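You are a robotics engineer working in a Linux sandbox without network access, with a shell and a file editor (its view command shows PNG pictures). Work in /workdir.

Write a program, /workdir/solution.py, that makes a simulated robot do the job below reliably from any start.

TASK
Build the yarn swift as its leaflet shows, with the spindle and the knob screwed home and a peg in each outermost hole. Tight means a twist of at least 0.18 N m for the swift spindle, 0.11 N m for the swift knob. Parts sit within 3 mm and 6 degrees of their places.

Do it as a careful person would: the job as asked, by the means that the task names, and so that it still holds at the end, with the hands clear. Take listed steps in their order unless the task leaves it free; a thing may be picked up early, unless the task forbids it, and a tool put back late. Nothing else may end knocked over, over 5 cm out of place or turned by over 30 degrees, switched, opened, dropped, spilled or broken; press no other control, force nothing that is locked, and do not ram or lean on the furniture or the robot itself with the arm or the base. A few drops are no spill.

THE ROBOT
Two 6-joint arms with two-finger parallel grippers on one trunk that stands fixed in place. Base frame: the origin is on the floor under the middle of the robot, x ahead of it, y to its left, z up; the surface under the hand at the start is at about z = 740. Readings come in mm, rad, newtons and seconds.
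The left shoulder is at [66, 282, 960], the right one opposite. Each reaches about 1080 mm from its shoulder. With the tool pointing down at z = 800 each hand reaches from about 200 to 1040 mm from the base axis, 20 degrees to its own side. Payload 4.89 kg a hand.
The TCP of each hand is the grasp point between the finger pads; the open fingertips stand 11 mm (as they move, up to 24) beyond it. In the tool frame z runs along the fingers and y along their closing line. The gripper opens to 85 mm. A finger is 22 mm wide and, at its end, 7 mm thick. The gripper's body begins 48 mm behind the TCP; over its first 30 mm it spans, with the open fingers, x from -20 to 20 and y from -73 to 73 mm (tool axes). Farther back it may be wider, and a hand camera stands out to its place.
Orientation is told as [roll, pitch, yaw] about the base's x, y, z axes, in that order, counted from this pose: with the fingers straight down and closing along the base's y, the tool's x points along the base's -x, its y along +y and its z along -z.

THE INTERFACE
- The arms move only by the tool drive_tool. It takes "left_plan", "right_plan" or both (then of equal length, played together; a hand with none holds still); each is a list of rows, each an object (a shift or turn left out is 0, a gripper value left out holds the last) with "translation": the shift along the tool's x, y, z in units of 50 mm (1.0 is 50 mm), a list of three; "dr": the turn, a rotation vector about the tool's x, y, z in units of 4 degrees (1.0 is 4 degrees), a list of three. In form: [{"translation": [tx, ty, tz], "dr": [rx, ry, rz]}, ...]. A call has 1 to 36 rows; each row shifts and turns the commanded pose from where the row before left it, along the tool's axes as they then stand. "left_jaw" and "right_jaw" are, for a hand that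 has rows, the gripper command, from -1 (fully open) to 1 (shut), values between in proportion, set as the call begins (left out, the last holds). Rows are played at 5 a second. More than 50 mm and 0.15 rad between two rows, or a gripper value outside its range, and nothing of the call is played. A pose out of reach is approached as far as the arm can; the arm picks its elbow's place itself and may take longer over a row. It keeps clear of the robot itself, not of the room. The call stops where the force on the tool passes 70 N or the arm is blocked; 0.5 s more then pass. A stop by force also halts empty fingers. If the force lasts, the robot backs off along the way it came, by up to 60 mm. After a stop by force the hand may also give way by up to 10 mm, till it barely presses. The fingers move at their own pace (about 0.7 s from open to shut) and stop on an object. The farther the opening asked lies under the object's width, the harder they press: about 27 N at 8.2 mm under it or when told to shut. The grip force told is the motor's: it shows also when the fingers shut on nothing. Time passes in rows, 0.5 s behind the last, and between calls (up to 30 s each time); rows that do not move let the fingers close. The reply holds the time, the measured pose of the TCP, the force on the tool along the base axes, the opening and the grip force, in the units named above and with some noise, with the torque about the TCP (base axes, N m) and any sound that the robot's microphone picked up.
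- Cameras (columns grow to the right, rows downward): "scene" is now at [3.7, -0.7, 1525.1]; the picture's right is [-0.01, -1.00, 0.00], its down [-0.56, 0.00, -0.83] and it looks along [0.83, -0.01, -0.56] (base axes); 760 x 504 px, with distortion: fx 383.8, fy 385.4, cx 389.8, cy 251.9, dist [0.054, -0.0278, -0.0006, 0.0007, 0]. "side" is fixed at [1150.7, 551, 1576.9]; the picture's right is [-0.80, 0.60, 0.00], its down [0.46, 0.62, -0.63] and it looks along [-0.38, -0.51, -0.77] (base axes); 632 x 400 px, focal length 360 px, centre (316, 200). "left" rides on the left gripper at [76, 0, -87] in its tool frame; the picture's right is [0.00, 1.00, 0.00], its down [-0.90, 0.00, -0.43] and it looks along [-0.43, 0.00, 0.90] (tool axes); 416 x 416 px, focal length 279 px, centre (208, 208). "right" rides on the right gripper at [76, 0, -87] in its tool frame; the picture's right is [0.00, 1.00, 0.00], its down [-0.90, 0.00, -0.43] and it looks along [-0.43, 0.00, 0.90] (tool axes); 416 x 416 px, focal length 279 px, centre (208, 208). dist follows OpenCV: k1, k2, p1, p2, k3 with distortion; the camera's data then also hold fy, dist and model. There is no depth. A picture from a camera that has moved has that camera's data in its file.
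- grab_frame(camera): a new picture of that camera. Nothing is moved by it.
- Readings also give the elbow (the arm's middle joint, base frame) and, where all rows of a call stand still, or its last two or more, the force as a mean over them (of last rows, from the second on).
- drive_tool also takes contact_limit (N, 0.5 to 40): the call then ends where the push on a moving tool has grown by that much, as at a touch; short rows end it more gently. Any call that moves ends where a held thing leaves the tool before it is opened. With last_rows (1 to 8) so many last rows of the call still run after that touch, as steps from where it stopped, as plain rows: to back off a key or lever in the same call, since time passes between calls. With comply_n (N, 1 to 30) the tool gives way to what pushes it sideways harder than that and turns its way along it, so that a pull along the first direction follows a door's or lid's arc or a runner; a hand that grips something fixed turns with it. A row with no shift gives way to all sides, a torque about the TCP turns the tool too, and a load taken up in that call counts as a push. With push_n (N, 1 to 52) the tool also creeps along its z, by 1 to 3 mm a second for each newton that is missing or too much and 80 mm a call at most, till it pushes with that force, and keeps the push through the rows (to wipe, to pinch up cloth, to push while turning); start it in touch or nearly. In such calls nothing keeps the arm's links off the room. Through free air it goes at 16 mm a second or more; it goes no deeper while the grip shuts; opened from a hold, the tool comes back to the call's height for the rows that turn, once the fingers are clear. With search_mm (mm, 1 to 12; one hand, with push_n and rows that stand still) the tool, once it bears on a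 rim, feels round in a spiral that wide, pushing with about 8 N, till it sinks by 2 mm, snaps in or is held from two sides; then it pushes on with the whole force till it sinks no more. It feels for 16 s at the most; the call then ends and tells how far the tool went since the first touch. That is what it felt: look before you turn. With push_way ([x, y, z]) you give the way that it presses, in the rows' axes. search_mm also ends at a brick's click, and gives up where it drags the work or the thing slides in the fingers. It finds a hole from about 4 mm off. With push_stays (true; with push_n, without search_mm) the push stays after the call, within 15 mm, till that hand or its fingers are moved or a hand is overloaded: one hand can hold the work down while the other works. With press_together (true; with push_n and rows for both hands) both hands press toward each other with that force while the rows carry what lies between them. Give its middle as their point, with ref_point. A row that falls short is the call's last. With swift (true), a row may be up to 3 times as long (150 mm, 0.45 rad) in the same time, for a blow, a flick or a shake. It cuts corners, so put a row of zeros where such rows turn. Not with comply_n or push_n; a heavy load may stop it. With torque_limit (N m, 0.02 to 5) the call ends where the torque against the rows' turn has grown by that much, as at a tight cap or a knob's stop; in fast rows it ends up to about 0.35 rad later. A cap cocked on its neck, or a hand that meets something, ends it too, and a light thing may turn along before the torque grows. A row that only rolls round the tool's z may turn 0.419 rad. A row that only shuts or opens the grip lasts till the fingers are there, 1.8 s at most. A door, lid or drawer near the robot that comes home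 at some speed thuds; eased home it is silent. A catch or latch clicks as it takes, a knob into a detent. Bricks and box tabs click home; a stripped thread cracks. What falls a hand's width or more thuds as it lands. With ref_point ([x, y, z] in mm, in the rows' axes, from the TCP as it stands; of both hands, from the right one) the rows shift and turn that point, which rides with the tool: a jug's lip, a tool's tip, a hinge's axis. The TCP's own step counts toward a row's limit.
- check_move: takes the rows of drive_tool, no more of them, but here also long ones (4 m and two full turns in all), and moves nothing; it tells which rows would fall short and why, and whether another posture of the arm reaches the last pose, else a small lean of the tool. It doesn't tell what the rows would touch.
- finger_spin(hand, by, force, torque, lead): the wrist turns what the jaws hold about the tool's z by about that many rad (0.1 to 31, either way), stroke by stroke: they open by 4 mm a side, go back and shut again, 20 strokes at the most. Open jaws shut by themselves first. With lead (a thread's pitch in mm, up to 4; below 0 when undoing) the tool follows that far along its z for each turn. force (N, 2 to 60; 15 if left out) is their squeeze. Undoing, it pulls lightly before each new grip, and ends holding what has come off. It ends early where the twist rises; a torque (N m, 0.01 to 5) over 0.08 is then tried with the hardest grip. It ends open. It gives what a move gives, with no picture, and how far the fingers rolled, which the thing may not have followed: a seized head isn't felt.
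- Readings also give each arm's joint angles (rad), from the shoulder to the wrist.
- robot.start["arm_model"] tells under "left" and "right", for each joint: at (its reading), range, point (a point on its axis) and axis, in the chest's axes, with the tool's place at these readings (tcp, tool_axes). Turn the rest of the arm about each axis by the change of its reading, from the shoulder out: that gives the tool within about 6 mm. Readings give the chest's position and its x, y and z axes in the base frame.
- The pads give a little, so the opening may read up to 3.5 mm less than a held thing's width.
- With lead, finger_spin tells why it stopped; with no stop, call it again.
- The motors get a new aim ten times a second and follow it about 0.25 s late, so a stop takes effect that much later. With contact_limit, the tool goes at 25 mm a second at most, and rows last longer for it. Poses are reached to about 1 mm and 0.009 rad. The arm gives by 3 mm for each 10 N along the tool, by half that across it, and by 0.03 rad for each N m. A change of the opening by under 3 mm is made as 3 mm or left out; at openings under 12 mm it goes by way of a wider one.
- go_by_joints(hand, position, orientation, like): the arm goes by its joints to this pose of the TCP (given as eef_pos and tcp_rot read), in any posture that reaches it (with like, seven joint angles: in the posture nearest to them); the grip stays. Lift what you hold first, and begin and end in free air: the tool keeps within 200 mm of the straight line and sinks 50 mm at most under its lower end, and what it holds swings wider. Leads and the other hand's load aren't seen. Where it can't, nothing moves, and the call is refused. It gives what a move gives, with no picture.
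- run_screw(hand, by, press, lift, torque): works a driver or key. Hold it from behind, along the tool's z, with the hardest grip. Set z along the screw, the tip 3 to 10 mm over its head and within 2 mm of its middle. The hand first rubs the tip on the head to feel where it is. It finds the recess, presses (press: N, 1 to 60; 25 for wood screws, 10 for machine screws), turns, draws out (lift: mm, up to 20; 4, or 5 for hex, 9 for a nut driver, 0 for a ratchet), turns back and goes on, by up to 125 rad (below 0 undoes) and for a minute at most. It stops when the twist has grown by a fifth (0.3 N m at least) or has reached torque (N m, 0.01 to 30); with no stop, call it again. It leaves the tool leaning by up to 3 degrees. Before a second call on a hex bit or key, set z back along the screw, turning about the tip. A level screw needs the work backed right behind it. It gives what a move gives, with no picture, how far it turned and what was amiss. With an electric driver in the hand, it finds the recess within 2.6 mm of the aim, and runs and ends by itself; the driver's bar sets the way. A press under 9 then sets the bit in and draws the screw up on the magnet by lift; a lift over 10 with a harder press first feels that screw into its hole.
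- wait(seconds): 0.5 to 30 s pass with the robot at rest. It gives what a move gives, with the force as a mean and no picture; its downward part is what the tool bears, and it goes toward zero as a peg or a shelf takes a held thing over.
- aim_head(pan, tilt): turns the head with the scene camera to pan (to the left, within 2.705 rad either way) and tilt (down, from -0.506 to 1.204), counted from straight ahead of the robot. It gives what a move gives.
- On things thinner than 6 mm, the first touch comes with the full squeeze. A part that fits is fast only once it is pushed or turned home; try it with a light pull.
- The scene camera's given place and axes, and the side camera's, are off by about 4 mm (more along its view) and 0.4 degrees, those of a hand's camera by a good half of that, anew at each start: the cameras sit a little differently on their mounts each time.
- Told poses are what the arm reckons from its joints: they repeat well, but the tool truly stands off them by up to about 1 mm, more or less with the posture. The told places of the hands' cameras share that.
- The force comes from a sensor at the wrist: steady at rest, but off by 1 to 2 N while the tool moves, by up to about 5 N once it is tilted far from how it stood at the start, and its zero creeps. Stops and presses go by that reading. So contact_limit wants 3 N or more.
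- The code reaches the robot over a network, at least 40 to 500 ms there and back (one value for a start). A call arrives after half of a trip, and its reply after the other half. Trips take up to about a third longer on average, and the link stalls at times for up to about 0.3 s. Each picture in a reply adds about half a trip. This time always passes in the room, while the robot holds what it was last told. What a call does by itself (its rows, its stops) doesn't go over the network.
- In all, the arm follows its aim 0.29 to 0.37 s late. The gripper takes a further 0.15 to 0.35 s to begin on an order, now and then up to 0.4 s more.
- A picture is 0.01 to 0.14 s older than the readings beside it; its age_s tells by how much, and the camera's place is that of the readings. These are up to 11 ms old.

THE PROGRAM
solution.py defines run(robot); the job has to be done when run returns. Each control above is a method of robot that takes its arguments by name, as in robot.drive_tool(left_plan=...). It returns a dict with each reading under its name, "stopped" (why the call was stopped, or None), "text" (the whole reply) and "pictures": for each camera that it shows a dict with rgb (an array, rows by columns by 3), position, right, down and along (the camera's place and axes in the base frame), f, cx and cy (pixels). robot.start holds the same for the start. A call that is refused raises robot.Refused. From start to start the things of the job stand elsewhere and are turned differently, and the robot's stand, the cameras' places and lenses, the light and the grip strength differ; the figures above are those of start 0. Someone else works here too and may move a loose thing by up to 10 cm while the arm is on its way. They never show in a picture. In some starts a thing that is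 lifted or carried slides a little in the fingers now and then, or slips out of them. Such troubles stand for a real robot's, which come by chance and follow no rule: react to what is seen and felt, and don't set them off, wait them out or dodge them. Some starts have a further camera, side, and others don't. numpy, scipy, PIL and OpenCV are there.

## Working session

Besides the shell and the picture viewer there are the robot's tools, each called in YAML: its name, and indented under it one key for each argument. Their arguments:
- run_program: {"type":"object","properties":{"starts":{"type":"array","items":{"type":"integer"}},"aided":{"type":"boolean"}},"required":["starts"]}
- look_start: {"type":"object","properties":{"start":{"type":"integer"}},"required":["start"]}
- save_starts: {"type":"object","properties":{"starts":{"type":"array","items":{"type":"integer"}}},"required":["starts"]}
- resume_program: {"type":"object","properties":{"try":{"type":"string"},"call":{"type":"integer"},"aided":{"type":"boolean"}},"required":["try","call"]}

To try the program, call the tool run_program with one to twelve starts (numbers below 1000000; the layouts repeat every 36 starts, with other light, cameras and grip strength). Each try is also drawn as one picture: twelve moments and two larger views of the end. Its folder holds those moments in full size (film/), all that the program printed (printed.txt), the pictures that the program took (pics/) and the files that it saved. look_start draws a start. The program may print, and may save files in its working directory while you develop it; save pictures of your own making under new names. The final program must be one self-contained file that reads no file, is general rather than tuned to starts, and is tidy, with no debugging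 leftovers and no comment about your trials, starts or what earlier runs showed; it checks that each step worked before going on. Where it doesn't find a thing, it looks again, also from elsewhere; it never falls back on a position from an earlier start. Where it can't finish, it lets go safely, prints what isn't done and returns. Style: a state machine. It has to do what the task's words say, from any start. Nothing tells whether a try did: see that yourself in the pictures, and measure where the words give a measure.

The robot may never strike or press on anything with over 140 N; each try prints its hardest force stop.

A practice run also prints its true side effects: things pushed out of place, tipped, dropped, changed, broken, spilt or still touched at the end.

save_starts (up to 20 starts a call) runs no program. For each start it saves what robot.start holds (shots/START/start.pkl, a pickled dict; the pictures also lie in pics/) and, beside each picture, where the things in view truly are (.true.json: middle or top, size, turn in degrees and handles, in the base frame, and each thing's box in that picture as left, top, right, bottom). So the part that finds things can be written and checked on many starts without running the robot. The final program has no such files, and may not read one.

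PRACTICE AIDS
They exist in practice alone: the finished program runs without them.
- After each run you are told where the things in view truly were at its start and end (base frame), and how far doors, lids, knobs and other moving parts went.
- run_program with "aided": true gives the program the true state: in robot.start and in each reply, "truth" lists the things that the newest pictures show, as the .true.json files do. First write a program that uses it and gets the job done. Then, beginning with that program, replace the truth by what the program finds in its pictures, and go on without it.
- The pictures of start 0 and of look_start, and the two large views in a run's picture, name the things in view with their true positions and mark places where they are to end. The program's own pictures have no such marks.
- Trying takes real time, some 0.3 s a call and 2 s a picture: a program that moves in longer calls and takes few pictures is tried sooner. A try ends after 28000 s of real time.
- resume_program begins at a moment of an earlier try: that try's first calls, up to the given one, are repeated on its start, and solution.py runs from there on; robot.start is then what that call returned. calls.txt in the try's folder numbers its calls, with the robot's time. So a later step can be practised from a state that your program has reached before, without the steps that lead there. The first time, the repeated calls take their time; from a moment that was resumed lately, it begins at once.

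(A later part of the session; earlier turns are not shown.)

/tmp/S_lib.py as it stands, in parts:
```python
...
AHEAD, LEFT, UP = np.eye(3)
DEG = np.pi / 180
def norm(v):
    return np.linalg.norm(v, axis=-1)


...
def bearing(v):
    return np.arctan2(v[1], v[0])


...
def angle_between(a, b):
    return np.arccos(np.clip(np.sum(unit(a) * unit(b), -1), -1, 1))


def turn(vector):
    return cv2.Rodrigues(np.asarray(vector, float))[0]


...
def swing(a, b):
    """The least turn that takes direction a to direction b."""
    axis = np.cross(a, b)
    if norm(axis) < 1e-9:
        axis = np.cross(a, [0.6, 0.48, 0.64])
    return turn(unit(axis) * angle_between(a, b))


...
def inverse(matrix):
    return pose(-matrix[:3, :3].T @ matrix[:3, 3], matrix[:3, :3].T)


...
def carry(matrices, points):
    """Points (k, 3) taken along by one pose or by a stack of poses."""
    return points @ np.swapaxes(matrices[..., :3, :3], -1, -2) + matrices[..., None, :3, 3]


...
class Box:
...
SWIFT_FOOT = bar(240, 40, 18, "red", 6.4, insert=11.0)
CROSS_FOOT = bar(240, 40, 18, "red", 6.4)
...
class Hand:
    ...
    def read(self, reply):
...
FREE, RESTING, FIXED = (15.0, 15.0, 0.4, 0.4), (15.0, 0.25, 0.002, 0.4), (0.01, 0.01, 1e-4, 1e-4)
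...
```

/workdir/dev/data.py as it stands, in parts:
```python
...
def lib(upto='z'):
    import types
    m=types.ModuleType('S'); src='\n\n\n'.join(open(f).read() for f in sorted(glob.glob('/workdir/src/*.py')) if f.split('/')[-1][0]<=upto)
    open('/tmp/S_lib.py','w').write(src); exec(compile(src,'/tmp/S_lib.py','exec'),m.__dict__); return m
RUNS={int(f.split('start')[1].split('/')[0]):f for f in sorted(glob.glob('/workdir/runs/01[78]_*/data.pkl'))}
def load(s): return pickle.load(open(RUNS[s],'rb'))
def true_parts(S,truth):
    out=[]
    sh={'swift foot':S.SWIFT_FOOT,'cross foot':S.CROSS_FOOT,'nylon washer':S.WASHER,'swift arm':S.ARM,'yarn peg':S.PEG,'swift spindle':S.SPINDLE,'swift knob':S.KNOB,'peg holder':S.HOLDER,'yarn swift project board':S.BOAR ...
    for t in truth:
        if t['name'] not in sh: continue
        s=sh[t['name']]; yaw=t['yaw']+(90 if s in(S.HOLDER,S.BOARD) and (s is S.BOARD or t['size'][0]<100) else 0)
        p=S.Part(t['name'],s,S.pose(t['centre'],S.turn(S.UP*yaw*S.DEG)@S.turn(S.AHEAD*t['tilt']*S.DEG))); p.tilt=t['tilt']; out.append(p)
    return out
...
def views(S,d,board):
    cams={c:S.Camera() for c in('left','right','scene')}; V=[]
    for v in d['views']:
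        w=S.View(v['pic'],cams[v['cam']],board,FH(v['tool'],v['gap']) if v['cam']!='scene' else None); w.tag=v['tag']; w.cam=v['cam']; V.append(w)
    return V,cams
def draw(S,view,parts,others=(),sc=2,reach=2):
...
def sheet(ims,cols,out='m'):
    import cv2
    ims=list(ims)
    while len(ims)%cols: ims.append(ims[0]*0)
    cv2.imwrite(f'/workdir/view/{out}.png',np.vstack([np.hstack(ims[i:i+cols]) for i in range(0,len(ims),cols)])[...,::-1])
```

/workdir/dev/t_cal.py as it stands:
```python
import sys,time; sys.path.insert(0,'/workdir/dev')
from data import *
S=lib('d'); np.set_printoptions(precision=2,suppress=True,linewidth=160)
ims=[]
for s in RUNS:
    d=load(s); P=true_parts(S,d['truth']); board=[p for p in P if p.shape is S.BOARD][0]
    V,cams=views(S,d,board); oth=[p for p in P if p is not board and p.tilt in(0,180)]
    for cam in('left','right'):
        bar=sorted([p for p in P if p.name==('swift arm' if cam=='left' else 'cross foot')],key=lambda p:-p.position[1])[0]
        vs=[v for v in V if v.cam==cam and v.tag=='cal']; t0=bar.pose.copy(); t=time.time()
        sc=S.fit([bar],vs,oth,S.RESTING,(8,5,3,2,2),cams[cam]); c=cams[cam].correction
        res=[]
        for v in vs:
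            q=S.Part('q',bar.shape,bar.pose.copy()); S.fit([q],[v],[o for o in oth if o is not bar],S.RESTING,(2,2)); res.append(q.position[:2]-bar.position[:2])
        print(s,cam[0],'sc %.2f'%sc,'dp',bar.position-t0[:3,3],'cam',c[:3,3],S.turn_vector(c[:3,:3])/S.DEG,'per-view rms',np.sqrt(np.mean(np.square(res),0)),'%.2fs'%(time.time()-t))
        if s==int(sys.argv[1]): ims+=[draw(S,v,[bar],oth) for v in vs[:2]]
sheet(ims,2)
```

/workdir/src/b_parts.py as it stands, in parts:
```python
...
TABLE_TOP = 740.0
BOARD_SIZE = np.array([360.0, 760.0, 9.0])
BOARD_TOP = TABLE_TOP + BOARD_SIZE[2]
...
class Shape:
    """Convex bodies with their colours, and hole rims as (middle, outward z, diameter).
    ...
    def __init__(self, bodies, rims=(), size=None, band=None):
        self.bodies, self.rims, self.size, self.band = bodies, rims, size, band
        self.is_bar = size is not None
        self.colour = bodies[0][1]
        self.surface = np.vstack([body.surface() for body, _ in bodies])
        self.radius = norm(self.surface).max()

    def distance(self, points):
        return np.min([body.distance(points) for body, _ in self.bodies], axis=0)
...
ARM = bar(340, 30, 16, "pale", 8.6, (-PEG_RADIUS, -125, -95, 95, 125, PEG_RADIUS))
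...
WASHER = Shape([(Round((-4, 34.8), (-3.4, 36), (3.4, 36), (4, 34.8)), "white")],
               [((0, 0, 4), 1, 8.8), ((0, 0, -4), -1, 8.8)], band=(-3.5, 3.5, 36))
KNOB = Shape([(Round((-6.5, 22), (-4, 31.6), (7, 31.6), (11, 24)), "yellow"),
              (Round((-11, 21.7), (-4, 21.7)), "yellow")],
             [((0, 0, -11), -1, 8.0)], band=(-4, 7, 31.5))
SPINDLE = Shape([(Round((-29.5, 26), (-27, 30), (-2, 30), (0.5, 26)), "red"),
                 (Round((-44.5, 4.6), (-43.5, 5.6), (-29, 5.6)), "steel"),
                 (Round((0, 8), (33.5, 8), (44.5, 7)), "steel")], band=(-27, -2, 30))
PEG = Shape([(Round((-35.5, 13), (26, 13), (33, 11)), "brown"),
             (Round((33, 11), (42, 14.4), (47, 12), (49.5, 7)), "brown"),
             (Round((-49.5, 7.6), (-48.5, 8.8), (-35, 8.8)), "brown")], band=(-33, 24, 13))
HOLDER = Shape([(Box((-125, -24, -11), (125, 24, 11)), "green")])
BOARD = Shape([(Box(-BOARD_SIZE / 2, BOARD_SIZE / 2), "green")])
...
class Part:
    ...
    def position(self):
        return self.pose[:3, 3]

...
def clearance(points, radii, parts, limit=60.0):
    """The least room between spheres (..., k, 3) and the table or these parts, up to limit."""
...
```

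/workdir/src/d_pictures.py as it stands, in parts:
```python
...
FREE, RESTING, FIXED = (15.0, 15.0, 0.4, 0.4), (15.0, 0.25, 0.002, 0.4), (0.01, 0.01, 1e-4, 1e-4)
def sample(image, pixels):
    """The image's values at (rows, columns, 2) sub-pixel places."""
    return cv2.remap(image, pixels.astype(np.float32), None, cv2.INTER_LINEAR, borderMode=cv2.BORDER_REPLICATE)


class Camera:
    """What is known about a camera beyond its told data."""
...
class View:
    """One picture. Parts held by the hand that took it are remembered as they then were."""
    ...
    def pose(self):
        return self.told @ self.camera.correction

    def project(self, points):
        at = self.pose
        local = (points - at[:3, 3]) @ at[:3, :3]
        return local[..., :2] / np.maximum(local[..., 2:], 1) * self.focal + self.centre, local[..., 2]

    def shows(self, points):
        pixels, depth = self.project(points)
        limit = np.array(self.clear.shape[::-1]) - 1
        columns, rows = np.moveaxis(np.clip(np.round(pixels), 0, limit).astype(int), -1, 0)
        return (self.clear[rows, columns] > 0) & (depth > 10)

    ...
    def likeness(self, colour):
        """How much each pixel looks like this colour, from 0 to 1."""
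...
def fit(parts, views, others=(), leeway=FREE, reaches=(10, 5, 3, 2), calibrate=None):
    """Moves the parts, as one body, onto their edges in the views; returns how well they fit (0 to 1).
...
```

View /workdir/view/m.png

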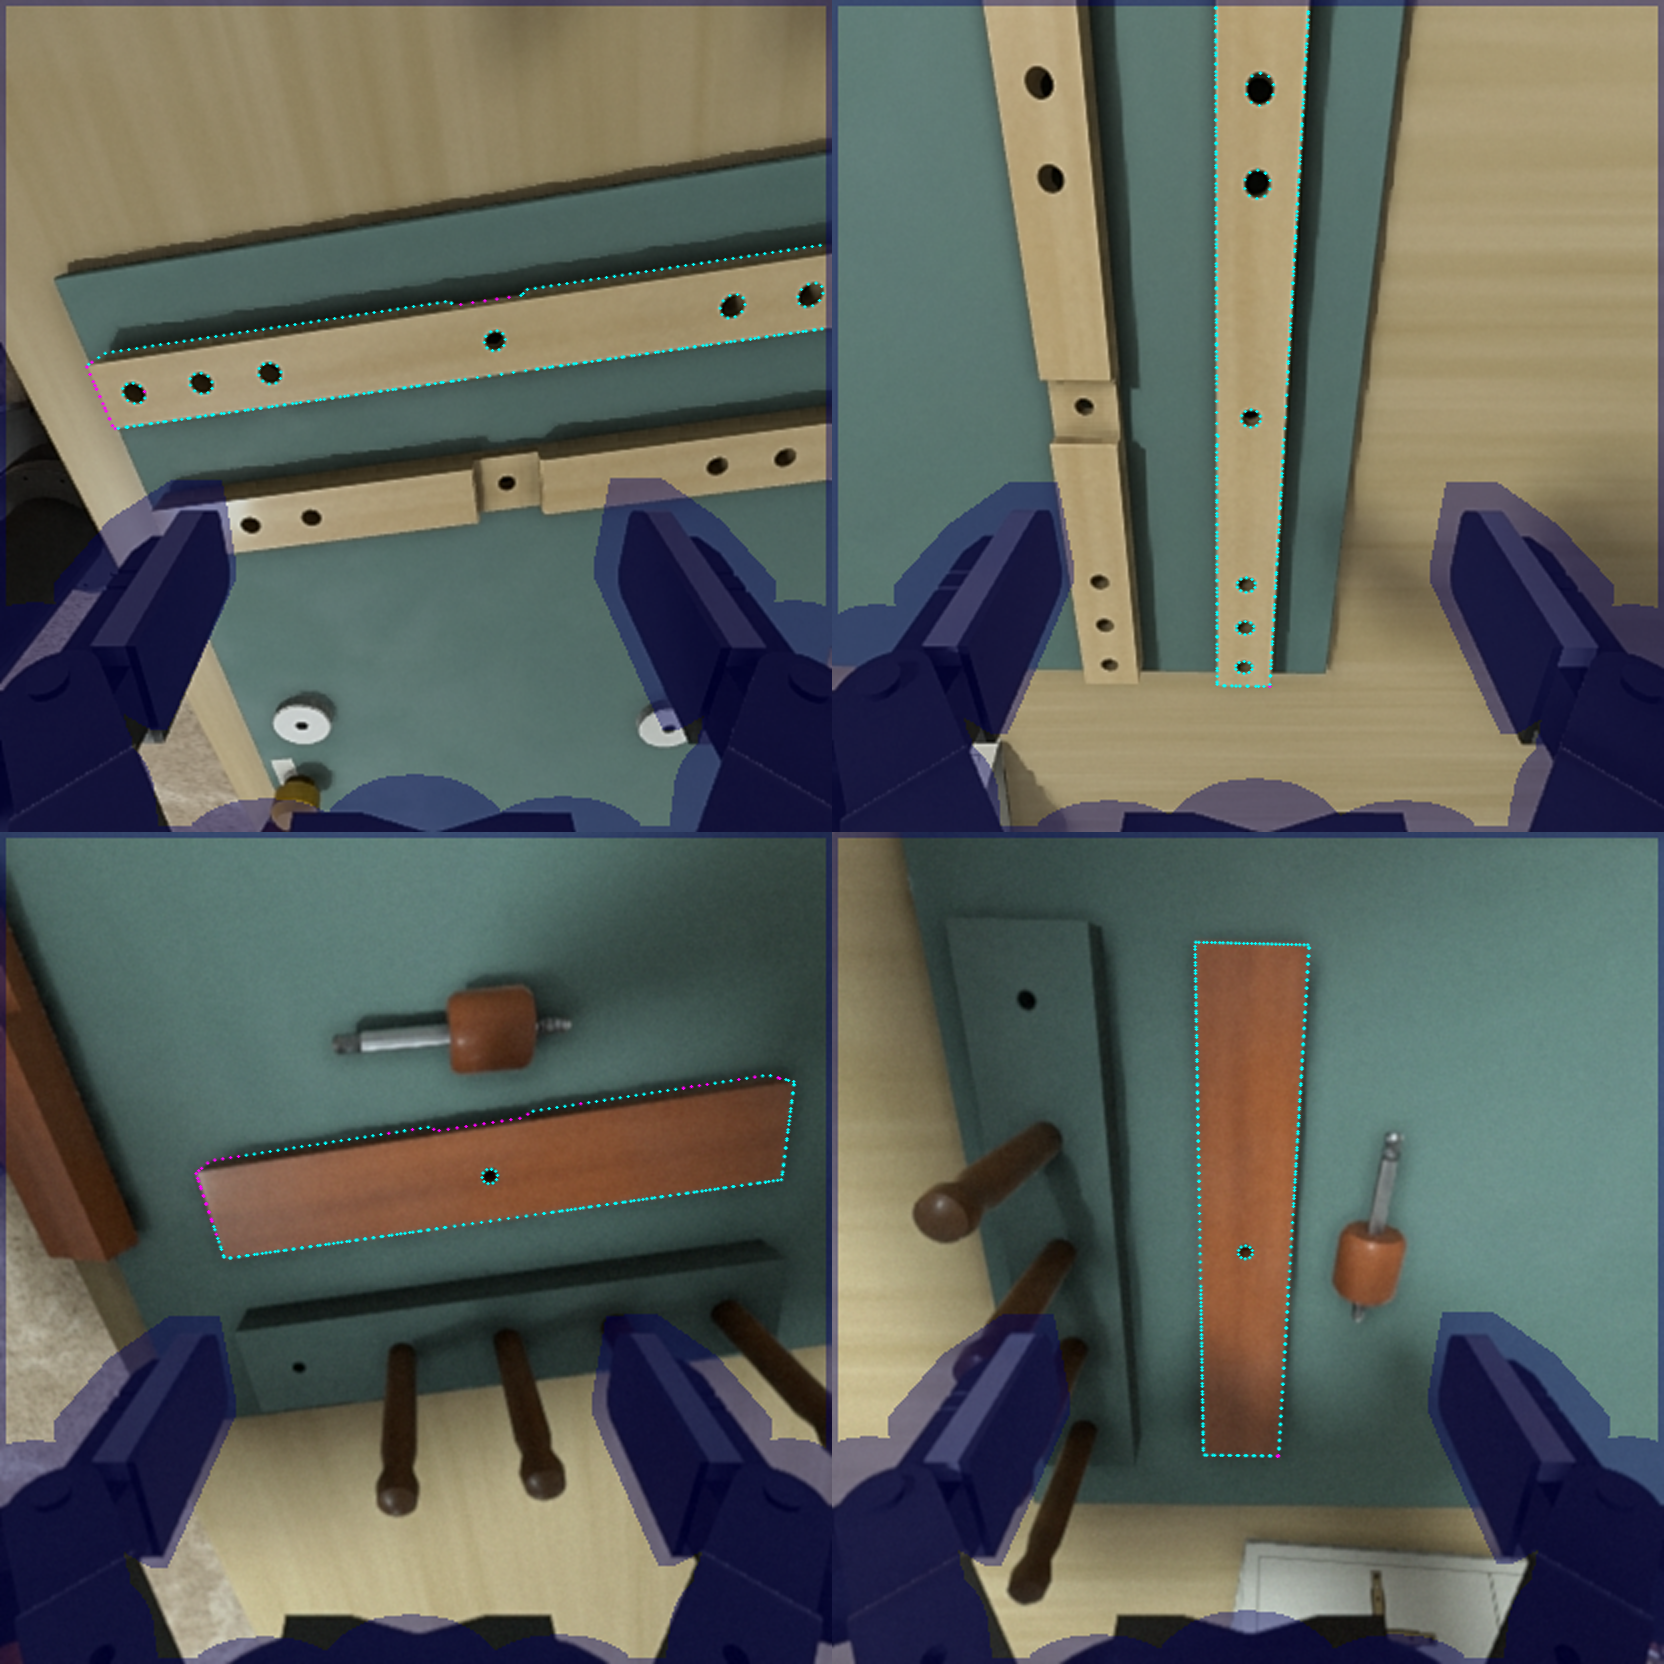

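```bash
cd /workdir
cat > src/e_finding.py <<'E'
# --------------------------------------------------------------------------
# Finding things whose place is not known
# --------------------------------------------------------------------------

GOOD_FIT = 0.5


def ground(board, point):
    """The height of the board or the table at this point."""
    local = carry(inverse(board.pose), np.asarray(point, float)[None])[0]
    return BOARD_TOP if np.all(np.abs(local[:2]) < BOARD_SIZE[:2] / 2) else TABLE_TOP


def laid(shape, position, rotation, floor):
    """The pose of a shape that is turned like this and touches the floor."""
    return pose((position[0], position[1], floor - (shape.surface @ rotation[2]).min()), rotation)


def colour_map(views, colour, cells, heights, known):
    """How much the cells (rows, columns, 2) show this colour, but for the known parts that have it."""
    total, count = np.zeros((2, *cells.shape[:2]), np.float32)
    alike = {"brown": ("brown", "red"), "red": ("brown", "red")}.get(colour, (colour,))
    for view in views:
        explained = np.zeros_like(view.clear)
        for part in known + [view.held] * bool(view.held):
            for body, shade in part.shape.bodies:
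                pixels, depth = view.project(carry(part.pose, body.corners))
                if shade in alike and depth.min() > 10:
                    cv2.fillConvexPoly(explained, cv2.convexHull(np.round(pixels).astype(np.int32)), 1)
        like = view.likeness(colour) * (cv2.dilate(explained, np.ones((5, 5), np.uint8)) == 0)
        if colour == "pale":
            like = like - 2 * np.clip(0.7 - view.brightness / cv2.blur(view.brightness, (17, 17)), 0, 1)
        for height in heights:
            points = np.dstack([cells, np.full(cells.shape[:2], height)])
            seen = view.shows(points)
            total += seen * sample(like, view.project(points)[0])
            count += seen
    return total / (count + 0.3)


def stencil(length, width, yaw, cell, holes=()):
    """Weights that answer to a patch of this size with a border of another colour."""
    half = int(np.hypot(length, width) / 2 / cell) + 6
    x, y = np.mgrid[-half:half + 1, -half:half + 1] * cell
    along, across = x * np.cos(yaw) + y * np.sin(yaw), y * np.cos(yaw) - x * np.sin(yaw)
    if length == width:
        excess = np.hypot(along, across) - width / 2
    else:
        excess = np.maximum(np.abs(along) - length / 2, np.abs(across) - width / 2)
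    inside, border = excess < 0, (excess > 2 * cell) & (excess < 5.5 * cell)
    weights = inside / inside.sum() - 0.8 * border / border.sum()
    for place in holes:
        hole = np.hypot(along - place, across) < 3.5
        weights += 0.6 / len(holes) * (inside / inside.sum() - hole / hole.sum())
    return weights.astype(np.float32)


def peaks(image, cells, length, width, yaws, count, holes=()):
    """The places and turns at which such a patch shows best: [(x, y, yaw)]."""
    cell = cells[1, 0, 0] - cells[0, 0, 0]
    answers = np.array([cv2.filter2D(image, -1, stencil(length, width, yaw, cell, holes),
                                     borderType=cv2.BORDER_CONSTANT) for yaw in yaws])
    best, found = answers.max(0), []
    while len(found) < count and best.max() > 0.12:
        index = np.unravel_index(best.argmax(), best.shape)
        yaw = yaws[answers[(slice(None), *index)].argmax()]
        found.append((*cells[index], yaw))
        offset = (cells - cells[index]) @ turn(UP * yaw)[:2, :2]
        best[(np.abs(offset[..., 0]) < 0.3 * length + 8) & (np.abs(offset[..., 1]) < 0.5 * width + 6)] = 0
    return found


def cells_within(low, high, cell):
    return np.stack(np.mgrid[low[0]:high[0]:cell, low[1]:high[1]:cell], -1)


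def best_views(views, point, count=4):
    """The nearest few of the views that show this point."""
    showing = [view for view in views if view.shows(point)]
    return sorted(showing, key=lambda view: norm(view.pose[:3, 3] - point))[:count]


def attitudes(shape, yaw):
    """The ways in which a shape may come to rest, as rotations."""
    def around(tilt, count):
        return [turn(UP * (yaw + 2 * np.pi * i / count)) @ turn(LEFT * tilt * DEG) for i in range(count)]

    if shape.is_bar:
        return [turn(UP * yaw) @ turn(AHEAD * roll * DEG) for roll in (0, 180, 90, -90)]
    if shape is WASHER:
        return around(0, 1) + around(25, 3) + around(90, 3)
    if shape is KNOB:
        return around(0, 1) + around(180, 1) + around(90, 8)
    if shape is SPINDLE:
        return around(0, 1) + around(90, 10) + around(45, 6)
    return around(0, 1) + around(90, 2)


def settle(part, views, others, board, score):
    """Lays the part flat on the board or the table if the pictures allow it; returns its fit."""
    rotation = part.pose[:3, :3]
    faces = [sign * rotation[:, i] for i in ((1, 2) if part.shape.is_bar else (2,)) for sign in (1, -1)]
    upper = max(faces, key=lambda face: face[2])
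    if angle_between(upper, UP) > (4 if part.shape.is_bar else 14) * DEG:
        return score
    flat = Part(part.name, part.shape, laid(part.shape, part.position, swing(upper, UP) @ rotation,
                                            ground(board, part.position)))
    if abs(flat.position[2] - part.position[2]) < 6:
        flat_score = fit([flat], views, [other for other in others if other is not part], RESTING, (4, 2))
        if flat_score > score - 0.04:
            part.pose = flat.pose
            return flat_score
    return score


def recognise(part, views, others, board, spot, yaw, lift=0.0):
    """Tries each way of lying at a spot and gives the part the best; returns how well it fits."""
    others, trials = [other for other in others if other is not part], []
    for rotation in attitudes(part.shape, yaw):
        middle = np.array([*spot[:2], 0]) - rotation @ part.shape.middle
        trial = Part(part.name, part.shape, laid(part.shape, middle, rotation, ground(board, middle) + lift))
        trials.append((fit([trial], views, others, FREE, (10, 5)), trial))
    trials = sorted(trials, key=lambda trial: -trial[0])[:3]
    trials = [(fit([trial], views, others, FREE, (6, 3, 2)), trial) for _, trial in trials]
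    trials = [(settle(trial, views, others, board, score), trial) for score, trial in trials]
    score, best = max(trials, key=lambda trial: trial[0] - 0.03 * max(0, sunk(trial[1], others + [board]) - 3))
    part.pose = best.pose
    return score


def sunk(part, others):
    """How deep the part would lie in the table or in these others."""
    return -clearance(carry(part.pose, part.shape.surface), 0.0, [p for p in others if p.pose is not None], 1.0)


def search(part, views, others, board, lift=0.0):
    """Looks for the part all over the board and round it; returns how well the best find fits."""
    shape = part.shape
    others = [other for other in others if other is not part and other.pose is not None]
    cells = cells_within(board.position - [280, 560, 0], board.position + [236, 560, 0], 2.0)
    yaws = np.arange(0, np.pi, 3 * DEG)
    if shape.is_bar:
        holes = sorted({middle[0] for middle, _, _ in shape.rims}) if shape is ARM else ()
        patches = [([shape.size[2]], *shape.size[:2], yaws, holes)]
    elif shape is PEG:
        patches = [([35, 55, 75, 95], 13, 13, [0.0], ()), ([4], 95, 13, yaws[::3], ())]
    else:
        patches = [([min(shape.radius, 30) / 2], shape.band[2], shape.band[2], [0.0], ())]
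    finds = [(0.0, None)]
    for heights, length, width, turns, holes in patches:
        heights = np.add(heights, BOARD_TOP + lift)
        image = colour_map(views, shape.colour, cells, heights, others)
        for x, y, yaw in peaks(image, cells, length, width, turns, 4, holes):
            trial = Part(part.name, shape)
            score = recognise(trial, best_views(views, np.array([x, y, heights.mean()])), others, board,
                              (x, y), yaw, lift + (8 if len(heights) > 1 else 0))
            if sunk(trial, [other for other in others if other.shape is not HOLDER]) < 6:
                finds.append((score, trial.pose))
            if max(score for score, _ in finds) > 0.75:
                break
    score, at = max(finds, key=lambda find: find[0])
    part.pose = at if score > GOOD_FIT else None
    return score


def find_board(board, view):
    cells = cells_within((400, -900), (1300, 900), 5.0)
    image = colour_map([view], "green", cells, [BOARD_TOP], [])
    for x, y, yaw in peaks(image, cells, *BOARD_SIZE[:2], np.arange(-20, 21, 2) * DEG, 1):
        board.pose = laid(BOARD, (x, y), turn(UP * yaw), TABLE_TOP)
        return fit([board], [view], (), RESTING, (10, 6, 3))
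    return 0.0


def find_holder(holder, pegs, views, others, board):
    """The holder has the board's colour, so it is looked for under the row of pegs."""
    places = np.array([peg.position for peg in pegs])
    middle = places.mean(0)
    along = np.linalg.svd(places - middle)[2][0]
    trials = []
    for way in (along, -along):
        first = middle + way * ((places - middle) @ way).min()
        trial = Part(holder.name, HOLDER, laid(HOLDER, first + 50 * way, turn(UP * bearing(way)), BOARD_TOP))
        trials.append((fit([trial], best_views(views, middle), others, (1.0, 0.2, 0.002, 0.01), (3, 2)), trial.pose))
    holder.pose = max(trials, key=lambda trial: trial[0])[1]
E
python - <<'E'
s=open('/workdir/src/b_parts.py').read()
s=s.replace('''        self.radius = norm(self.surface).max()
''','''        self.radius = norm(self.surface).max()
        self.middle = UP * (np.mean(band[:2]) if band else 0)
''')
s=s.replace('''HOLDER = Shape([(Box((-125, -24, -11), (125, 24, 11)), "green")])''','''HOLDER = Shape([(Box((-125, -24, -11), (125, 24, 11)), "green")], [((-100, 0, 11), 1, 6.6)])''')
open('/workdir/src/b_parts.py','w').write(s)
E
cat > dev/t_find.py <<'E'
import sys,time; sys.path.insert(0,'/workdir/dev')
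from data import *
S=lib('e'); np.set_printoptions(precision=1,suppress=True,linewidth=160)
ims=[]
def err(p,P):
    t=min([q for q in P if q.shape is p.shape],key=lambda q:S.norm(q.position-p.position))
    return t,p.position-t.position,S.angle_between(p.axis,S.UP)/S.DEG
for s in ([int(a) for a in sys.argv[1:]] or RUNS):
    d=load(s); P=true_parts(S,d['truth']); t0=time.time()
    board=S.Part('board',S.BOARD,S.pose((800,100,744.5)))
    v=S.View(d['views'][0]['pic'],S.Camera(),board); sc=S.find_board(board,v)
    print('==',s,'board %.2f'%sc,err(board,P)[1])
    V,cams=views(S,d,board); sv=[v for v in V if v.tag=='survey']
    sc=S.fit([board],sv,(),S.RESTING); print('board %.2f'%sc,err(board,P)[1])
    parts=[S.Part(n,sh) for n,sh in [('foot',S.SWIFT_FOOT),('cross',S.CROSS_FOOT),('arm',S.ARM),('arm',S.ARM)]+[('peg',S.PEG)]*4+[('spindle',S.SPINDLE),('washer',S.WASHER),('washer',S.WASHER),('knob',S.KNOB)]]
    holder=S.Part('holder',S.HOLDER); allp=parts+[holder]; out=''
    for i,p in enumerate(parts):
        sc=S.search(p,sv,allp,board)
        if p.pose is None: out+=f' | {p.name} NOT FOUND {sc:.2f}'; continue
        t,e,tl=err(p,P); out+=f' | {p.name} {sc:.2f} e{S.norm(e):.0f}'+(f' t{tl:.0f}/{t.tilt}' if abs(tl-t.tilt)>3 else '')
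        if i==7: S.find_holder(holder,parts[4:8],sv,allp,board); out+=f' | holder e{S.norm(err(holder,P)[1]):.0f}'
    print(out,'%.1fs'%(time.time()-t0))
    ims+=[draw(S,v,[p for p in allp if p.pose is not None],sc=1) for v in sv]
sheet(ims[-16:],4)
E
python dev/t_find.py
```

```text
== 1 board 0.69 [-10.3  -7.4   0.5]
board 0.80 [-1.3 -1.7  0.3]
 | foot 0.85 e290 t180/0 | cross 0.77 e289 t14/180 | arm 0.91 e6 t10/0 | arm 0.97 e3 | peg 0.83 e2 | peg 0.87 e2 | peg 0.83 e2 | peg 0.82 e5 t178/0 | holder e1 | spindle 0.76 e2 t81/90 | washer 0.88 e4 t7/0 | washer 0.88 e4 t9/0 | knob 0.84 e4 t99/90 9.7s
== 12 board 0.75 [-7.2 -7.3  0.5]
board 0.87 [ 2.6 -2.5  0.1]
 | foot 0.82 e5 | cross 0.87 e4 t173/180 | arm 0.79 e8 t174/0 | arm 0.96 e2 | peg 0.78 e5 | peg 0.85 e4 | peg 0.90 e4 | peg 0.89 e5 | holder e3 | spindle 0.68 e4 t38/44 | washer 0.88 e5 | washer 0.85 e5 t11/0 | knob 0.88 e4 t99/90 9.2s
== 13 board 0.72 [-10.   -0.7   0.4]
board 0.75 [-0.3 -2.2  0.2]
 | foot 0.93 e155 t173/0 | cross 0.80 e152 t2/180 | arm 0.90 e2 | arm 0.87 e2 t9/0 | peg 0.84 e3 | peg 0.81 e4 | peg 0.85 e6 | peg 0.85 e2 | holder e3 | spindle 0.75 e3 | washer 0.80 e2 | washer 0.74 e3 t8/0 | knob 0.81 e2 9.0s
== 17 board 0.79 [-2.2 -6.7  0.5]
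board 0.67 [-0.6 -1.   0.7]
 | foot 0.94 e313 t172/0 | cross NOT FOUND 0.41 | arm 0.96 e2 | arm 0.92 e7 t9/0 | peg 0.88 e6 | peg 0.81 e5 | peg 0.89 e6 | peg 0.90 e5 | holder e6 | spindle 0.70 e7 | washer 0.74 e7 t6/0 | washer 0.62 e8 t12/0 | knob 0.85 e6 t50/5 11.4s
== 19 board 0.70 [-5.6  6.1  0.4]
board 0.79 [ 0.8 -0.   0.7]
 | foot 0.93 e216 t180/24 | cross 0.60 e213 t167/180 | arm 0.92 e5 t10/0 | arm 0.97 e2 | peg 0.85 e3 | peg 0.86 e3 | peg 0.87 e3 | peg 0.84 e3 | holder e2 | spindle 0.80 e4 | washer 0.84 e3 t7/0 | washer 0.79 e1 | knob 0.87 e3 t25/0 10.0s
== 23 board 0.70 [15.8  9.9  0.5]
board 0.71 [1.  1.5 0.2]
 | foot 0.90 e229 t180/0 | cross 0.77 e235 t7/180 | arm 0.95 e2 | arm 0.90 e2 | peg 0.82 e5 | peg 0.89 e4 | peg 0.89 e5 | peg 0.88 e13 t179/0 | holder e5 | spindle 0.79 e5 | washer 0.81 e5 t6/0 | washer 0.71 e3 | knob 0.91 e5 t66/0 9.0s
== 27 board 0.77 [-14.6   2.5   0.4]
board 0.83 [ 0.3  0.3 -0.2]
 | foot 0.92 e305 t173/0 | cross 0.82 e307 t2/180 | arm 0.94 e1 | arm 0.93 e2 t7/0 | peg 0.79 e3 | peg 0.82 e3 | peg 0.87 e3 | peg 0.90 e2 | holder e1 | spindle 0.67 e29 t6/90 | washer 0.85 e4 t8/0 | washer 0.81 e0 | knob 0.83 e2 t22/0 8.9s
== 5 board 0.76 [0.4 1.5 0.5]
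board 0.72 [ 1.4 -1.1  0.2]
 | foot 0.93 e331 t180/0 | cross 0.66 e330 t18/180 | arm 0.89 e6 t172/0 | arm 0.95 e7 | peg 0.88 e2 | peg 0.88 e3 | peg 0.84 e2 | peg 0.84 e2 | holder e2 | spindle 0.84 e2 | washer 0.80 e7 t11/0 | washer 0.54 e7 | knob 0.81 e1 t29/0 10.6s
```

```bash
cd /workdir; python - <<'E'
s=open('/workdir/src/e_finding.py').read()
a=s.index('def settle('); b=s.index('def recognise(')
s=s[:a]+'''def sunk(part, others):
    """How deep the part would lie in the table or in these others."""
    return -clearance(carry(part.pose, part.shape.surface), 0.0, [p for p in others if p.pose is not None], 1.0)


def settle(part, views, others, board, score):
    """Lays the part flat on the board or the table if the pictures allow it; returns its fit."""
    rotation, others = part.pose[:3, :3], [other for other in others if other is not part]
    faces = [sign * rotation[:, i] for i in ((1, 2) if part.shape.is_bar else (2,)) for sign in (1, -1)]
    upper = max(faces, key=lambda face: face[2])
    flat = Part(part.name, part.shape, laid(part.shape, part.position, swing(upper, UP) @ rotation,
                                            ground(board, part.position)))
    if angle_between(upper, UP) < 35 * DEG and abs(flat.position[2] - part.position[2]) < 7:
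        flat_score = fit([flat], views, others, RESTING, (5, 3, 2))
        if flat_score > score - 0.06 and sunk(flat, others + [board]) < 2.5:
            part.pose = flat.pose
            return max(score, flat_score + 0.02)
    return score


'''+s[b:]
a=s.index('def sunk(',s.index('def recognise(')); b=s.index('def search(')
s=s[:a]+s[b:]
s+='''

def tell_feet_apart(swift_foot, cross_foot, views, others):
    """The feet differ only by the insert in the notch of the swift foot."""
    def insert_shows(at):
        views_of_it = best_views(views, at[:3, 3])
        plain, insert = (fit([Part("foot", shape, at)], views_of_it, others, FIXED, (2,))
                         for shape in (CROSS_FOOT, SWIFT_FOOT))
        return (at[2, 2] > 0.5) * (1 + insert - plain)

    if insert_shows(cross_foot.pose) > insert_shows(swift_foot.pose):
        swift_foot.pose, cross_foot.pose = cross_foot.pose, swift_foot.pose
'''
open('/workdir/src/e_finding.py','w').write(s)
E
cat > dev/t_find.py <<'E'
import sys,time; sys.path.insert(0,'/workdir/dev')
from data import *
S=lib('e'); np.set_printoptions(precision=1,suppress=True,linewidth=160)
ims=[]
def err(p,P):
    t=min([q for q in P if q.shape is p.shape],key=lambda q:S.norm(q.position-p.position))
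    return t,p.position-t.position,S.angle_between(p.axis,S.UP)/S.DEG
def rep(p,sc,P):
    t,e,tl=err(p,P); return f' | {p.name} {sc:.2f} e{S.norm(e):.0f}'+(f' t{tl:.0f}/{t.tilt}' if abs(tl-t.tilt)>3 else '')
for s in ([int(a) for a in sys.argv[1:]] or RUNS):
    d=load(s); P=true_parts(S,d['truth']); t0=time.time()
    board=S.Part('board',S.BOARD,S.pose((800,100,744.5)))
    v=S.View(d['views'][0]['pic'],S.Camera(),board); sc=S.find_board(board,v)
    V,cams=views(S,d,board); sv=[v for v in V if v.tag=='survey']
    for cam in('left','right'):
        bar=sorted([p for p in P if p.name==('swift arm' if cam=='left' else 'cross foot')],key=lambda p:-p.position[1])[0]
        S.fit([S.Part('b',bar.shape,bar.pose)],[v for v in V if v.cam==cam and v.tag=='cal'],(),S.RESTING,(8,5,3,2,2),cams[cam])
    sc=S.fit([board],sv,(),S.RESTING); print('==',s,'board %.2f'%sc,err(board,P)[1])
    parts=[S.Part(n,sh) for n,sh in [('foot',S.SWIFT_FOOT),('cross',S.CROSS_FOOT),('arm',S.ARM),('arm',S.ARM)]+[('peg',S.PEG)]*4+[('spindle',S.SPINDLE),('washer',S.WASHER),('washer',S.WASHER),('knob',S.KNOB)]]
    holder=S.Part('holder',S.HOLDER); allp=parts+[holder]; out=''; scs=[]
    for i,p in enumerate(parts):
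        scs.append(S.search(p,sv,allp,board))
        if i==1: S.tell_feet_apart(parts[0],parts[1],sv,[])
        if i==7: S.find_holder(holder,parts[4:8],sv,allp,board)
    for p,sc in zip(allp,scs+[1]): out+=f' | {p.name} NOT FOUND {sc:.2f}' if p.pose is None else rep(p,sc,P)
    print(out,'%.1fs'%(time.time()-t0)); out='close'
    for p in [parts[0]]+parts[8:]:
        if p.pose is None: continue
        vs=[v for v in V if v.tag not in('scene','survey','cal') and v.shows(p.position) and S.norm(v.project(p.position)[0]-[208,146])<25]
        if len(vs)<2: continue
        sc=S.recognise(p,vs,allp,board,S.carry(p.pose,p.shape.middle[None])[0],S.bearing(p.pose[:3,0]))
        out+=rep(p,sc,P)
        if p.name in('spindle','knob'): ims.append(draw(S,vs[0],[p],allp,sc=3)[438-165:438+165,624-165:624+165])
    print(out)
sheet(ims,4)
E
python dev/t_find.py
```

```text
== 1 board 0.91 [-1.2 -0.2  0.3]
 | foot 0.92 e1 | cross 0.85 e1 | arm 0.92 e3 t9/0 | arm 0.99 e2 | peg 0.88 e2 | peg 0.89 e2 | peg 0.83 e2 | peg 0.82 e3 | spindle 0.85 e1 | washer 0.89 e1 | washer 0.87 e2 | knob 0.88 e2 t98/90 | holder 1.00 e1 10.1s
close | foot 0.83 e1 | spindle 0.88 e2 | washer 0.91 e1 | washer 0.93 e1 | knob 0.91 e1 t85/90
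== 12 board 0.93 [-1.5  0.1  0.5]
 | foot 0.84 e1 | cross 0.88 e3 | arm 0.86 e1 t180/0 | arm 0.99 e2 | peg 0.85 e3 | peg 0.82 e3 | peg 0.88 e3 | peg 0.85 e3 | spindle 0.73 e6 t38/44 | washer 0.84 e1 | washer 0.86 e1 | knob 0.86 e4 t98/90 | holder 1.00 e2 9.8s
close | foot 0.93 e1 | spindle 0.84 e1 | washer 0.83 e1 | washer 0.87 e1 | knob 0.89 e3 t84/90
== 13 board 0.84 [-0.5 -1.4  0.1]
 | foot 0.93 e1 | cross 0.81 e1 | arm 0.91 e4 t9/0 | arm 0.99 e1 | peg 0.84 e2 | peg 0.81 e4 | peg 0.85 e6 | peg 0.85 e3 | spindle 0.81 e3 | washer 0.87 e1 | washer 0.83 e1 | knob 0.87 e4 t11/0 | holder 1.00 e0 9.5s
close | foot 0.85 e0 | spindle 0.88 e2 | washer 0.85 e1 | washer 0.84 e3 t11/0 | knob 0.90 e1
== 17 board 0.85 [-1.9 -0.7  0.6]
 | foot 0.91 e1 | cross 0.84 e3 t174/180 | arm 1.00 e2 | arm 0.93 e3 t9/0 | peg 0.82 e3 | peg 0.83 e3 | peg 0.82 e3 | peg 0.80 e3 | spindle 0.75 e3 | washer 0.83 e1 | washer 0.84 e2 | knob 0.84 e3 | holder 1.00 e2 8.4s
close | foot 0.87 e1 | spindle 0.78 e2 | washer 0.88 e2 | washer 0.88 e1 | knob 0.89 e2 t0/5
== 19 board 0.79 [-0.4 -2.   0.3]
 | foot 0.95 e5 t56/24 | cross 0.72 e1 | arm 0.94 e2 | arm 1.00 e2 | peg 0.87 e3 | peg 0.85 e3 | peg 0.89 e3 | peg 0.86 e3 | spindle 0.81 e1 | washer 0.86 e1 | washer 0.85 e1 | knob 0.89 e5 t54/0 | holder 1.00 e1 9.9s
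close | foot 0.69 e9 t180/24 | spindle 0.86 e2 | washer 0.90 e1 | washer 0.91 e1 | knob 0.92 e1
== 23 board 0.89 [-0.6  0.6  0.3]
 | foot 0.94 e1 | cross 0.86 e1 | arm 0.99 e1 | arm 0.95 e2 | peg 0.84 e2 | peg 0.87 e2 | peg 0.88 e2 | peg 0.87 e11 t179/0 | spindle 0.78 e2 | washer 0.88 e1 | washer 0.87 e1 | knob 0.91 e0 | holder 1.00 e1 9.5s
close | foot 0.75 e1 t180/0 | spindle 0.83 e1 | washer 0.69 e0 | washer 0.92 e1 | knob 0.89 e5 t52/0
== 27 board 0.81 [-1.5  0.1  0.5]
 | foot 0.92 e1 | cross 0.82 e1 | arm 0.92 e4 t8/0 | arm 0.99 e2 | peg 0.79 e3 | peg 0.82 e4 | peg 0.88 e3 | peg 0.90 e3 | spindle 0.71 e39 t23/90 | washer 0.82 e1 | washer 0.88 e2 | knob 0.79 e1 | holder 1.00 e1 9.5s
close | foot 0.76 e1 t180/0 | spindle 0.76 e1 | washer 0.89 e2 | washer 0.89 e1 | knob 0.87 e6 t52/0
== 5 board 0.88 [ 0.4 -2.   0.4]
 | foot 0.95 e1 | cross 0.87 e1 | arm 0.92 e2 | arm 0.99 e2 | peg 0.87 e2 | peg 0.89 e2 | peg 0.83 e3 | peg 0.85 e3 | spindle 0.84 e1 | washer 0.90 e3 t7/0 | washer 0.83 e4 t27/22 | knob 0.93 e1 | holder 1.00 e1 9.0s
close | foot 0.91 e2 | spindle 0.89 e3 | washer 0.90 e1 | washer 0.84 e1 t29/22 | knob 0.90 e1
```

View /workdir/view/m.png

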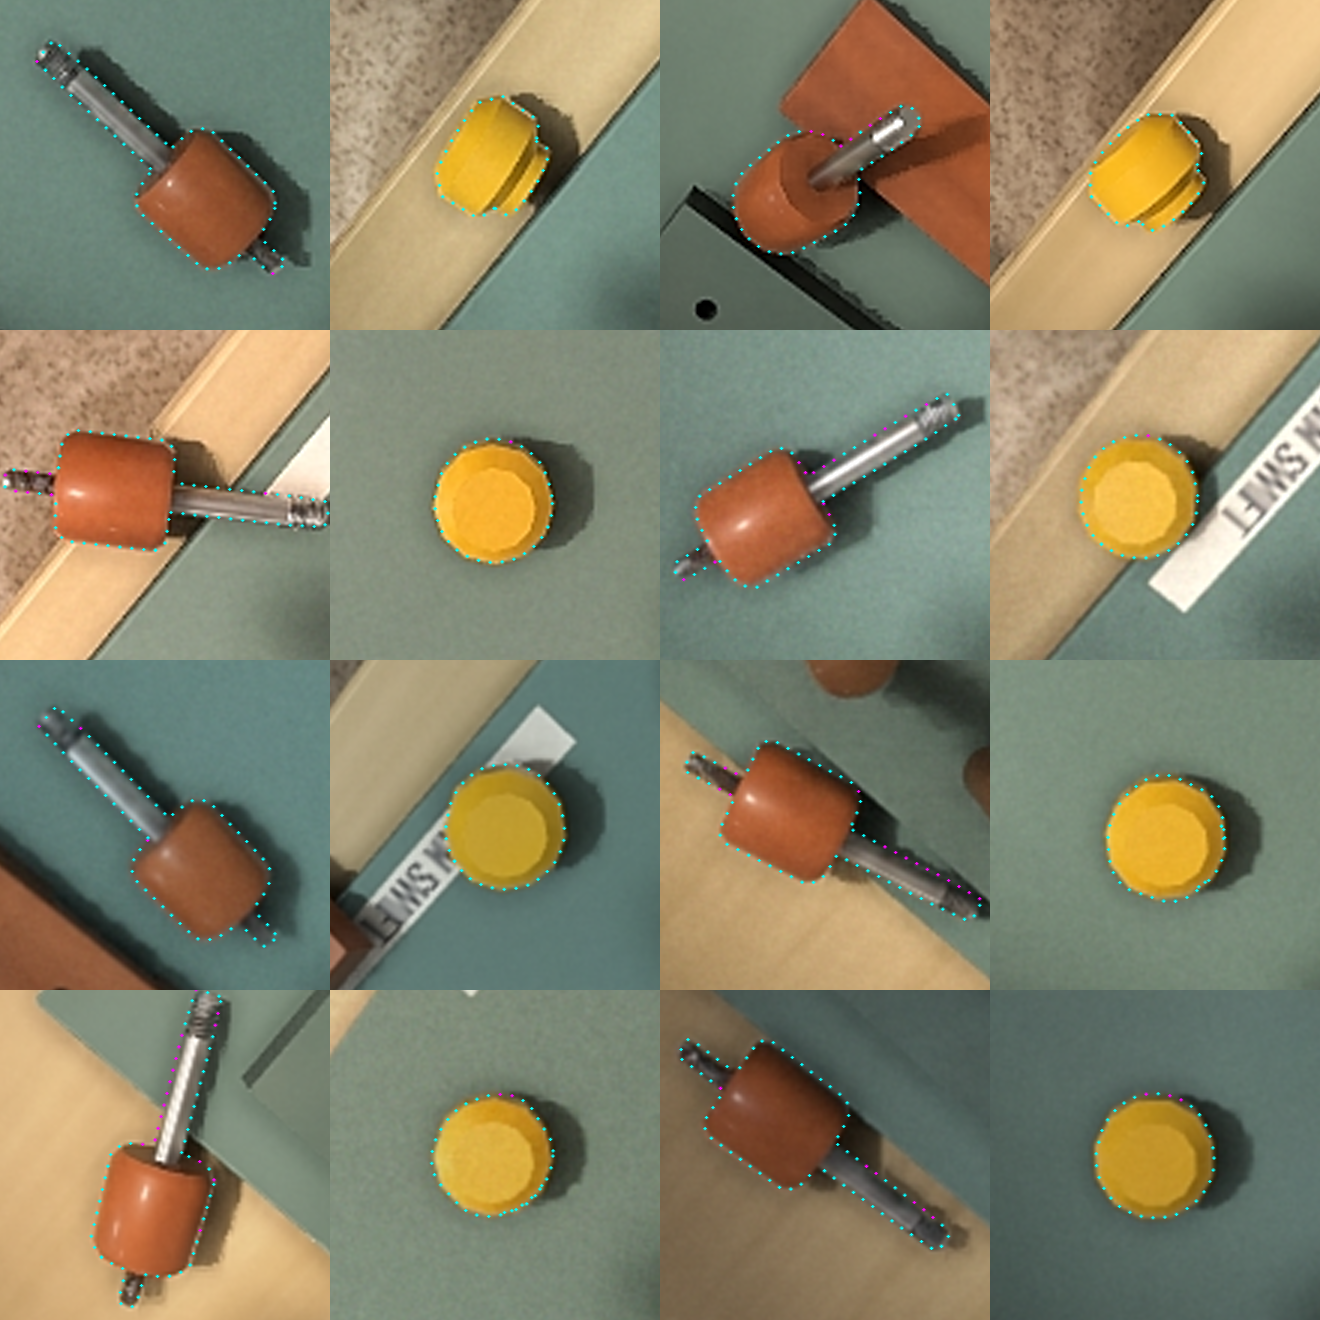

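```bash
cd /workdir; cat >> dev/data.py <<'E'
def setup(S,s):
    d=load(s); P=true_parts(S,d['truth']); board=[p for p in P if p.shape is S.BOARD][0]
    V,cams=views(S,d,board)
    for cam in('left','right'):
        bar=sorted([p for p in P if p.name==('swift arm' if cam=='left' else 'cross foot')],key=lambda p:-p.position[1])[0]
        S.fit([S.Part('b',bar.shape,bar.pose)],[v for v in V if v.cam==cam and v.tag=='cal'],(),S.RESTING,(8,5,3,2,2),cams[cam])
    return P,board,V
E
cat > /tmp/d.py <<'E'
import sys,time; sys.path.insert(0,'/workdir/dev')
from data import *
S=lib('e'); np.set_printoptions(precision=1,suppress=True,linewidth=160)
ims=[]
for s,name,tag in((23,'swift foot','swift foot'),(27,'swift foot','swift foot'),(1,'swift arm','survey')):
    P,board,V=setup(S,s); p=[q for q in P if q.name==name and q.tilt==0][0]; t=p.pose.copy()
    vs=S.best_views([v for v in V if v.tag==tag],p.position)
    for lw in(S.RESTING,S.FREE):
        for r in(0,180):
            p.pose=t@S.pose(rotation=S.turn(S.AHEAD*r*S.DEG)); sc=S.fit([p],vs,(),lw); print(s,r,'%.2f'%sc,p.position-t[:3,3],S.angle_between(p.axis,S.UP)/S.DEG)
    p.pose=t; S.fit([p],vs,(),S.RESTING)
    ims+=[draw(S,v,[p])[:560] for v in vs[:2]]
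sheet(ims,2)
E
python /tmp/d.py
```

```text
23 0 0.68 [-0.7  0.7 -0.2] 0.02472862036111651
23 180 0.71 [-0.6  0.6 -0.4] 179.98629763787164
23 0 0.74 [-0.6  0.6 -0.8] 1.111537546976236
23 180 0.75 [-0.5  0.6 -0.8] 178.85110791318715
27 0 0.71 [-1.2  0.8 -0. ] 0.013404581066008017
27 180 0.74 [-1.2  0.7 -0. ] 179.952691635424
27 0 0.84 [-1.1  0.9  0.1] 1.6853483985792348
27 180 0.75 [-1.   0.3  0.6] 174.57190189939857
1 0 0.83 [-1.8  1.1  0.2] 0.018978709628621446
1 180 0.84 [-1.7  1.1  0.1] 179.95737044077333
1 0 0.92 [-2.3  0.4  2.2] 8.535368129834819
1 180 0.90 [-1.7  1.1  0.3] 178.85648547875027
```

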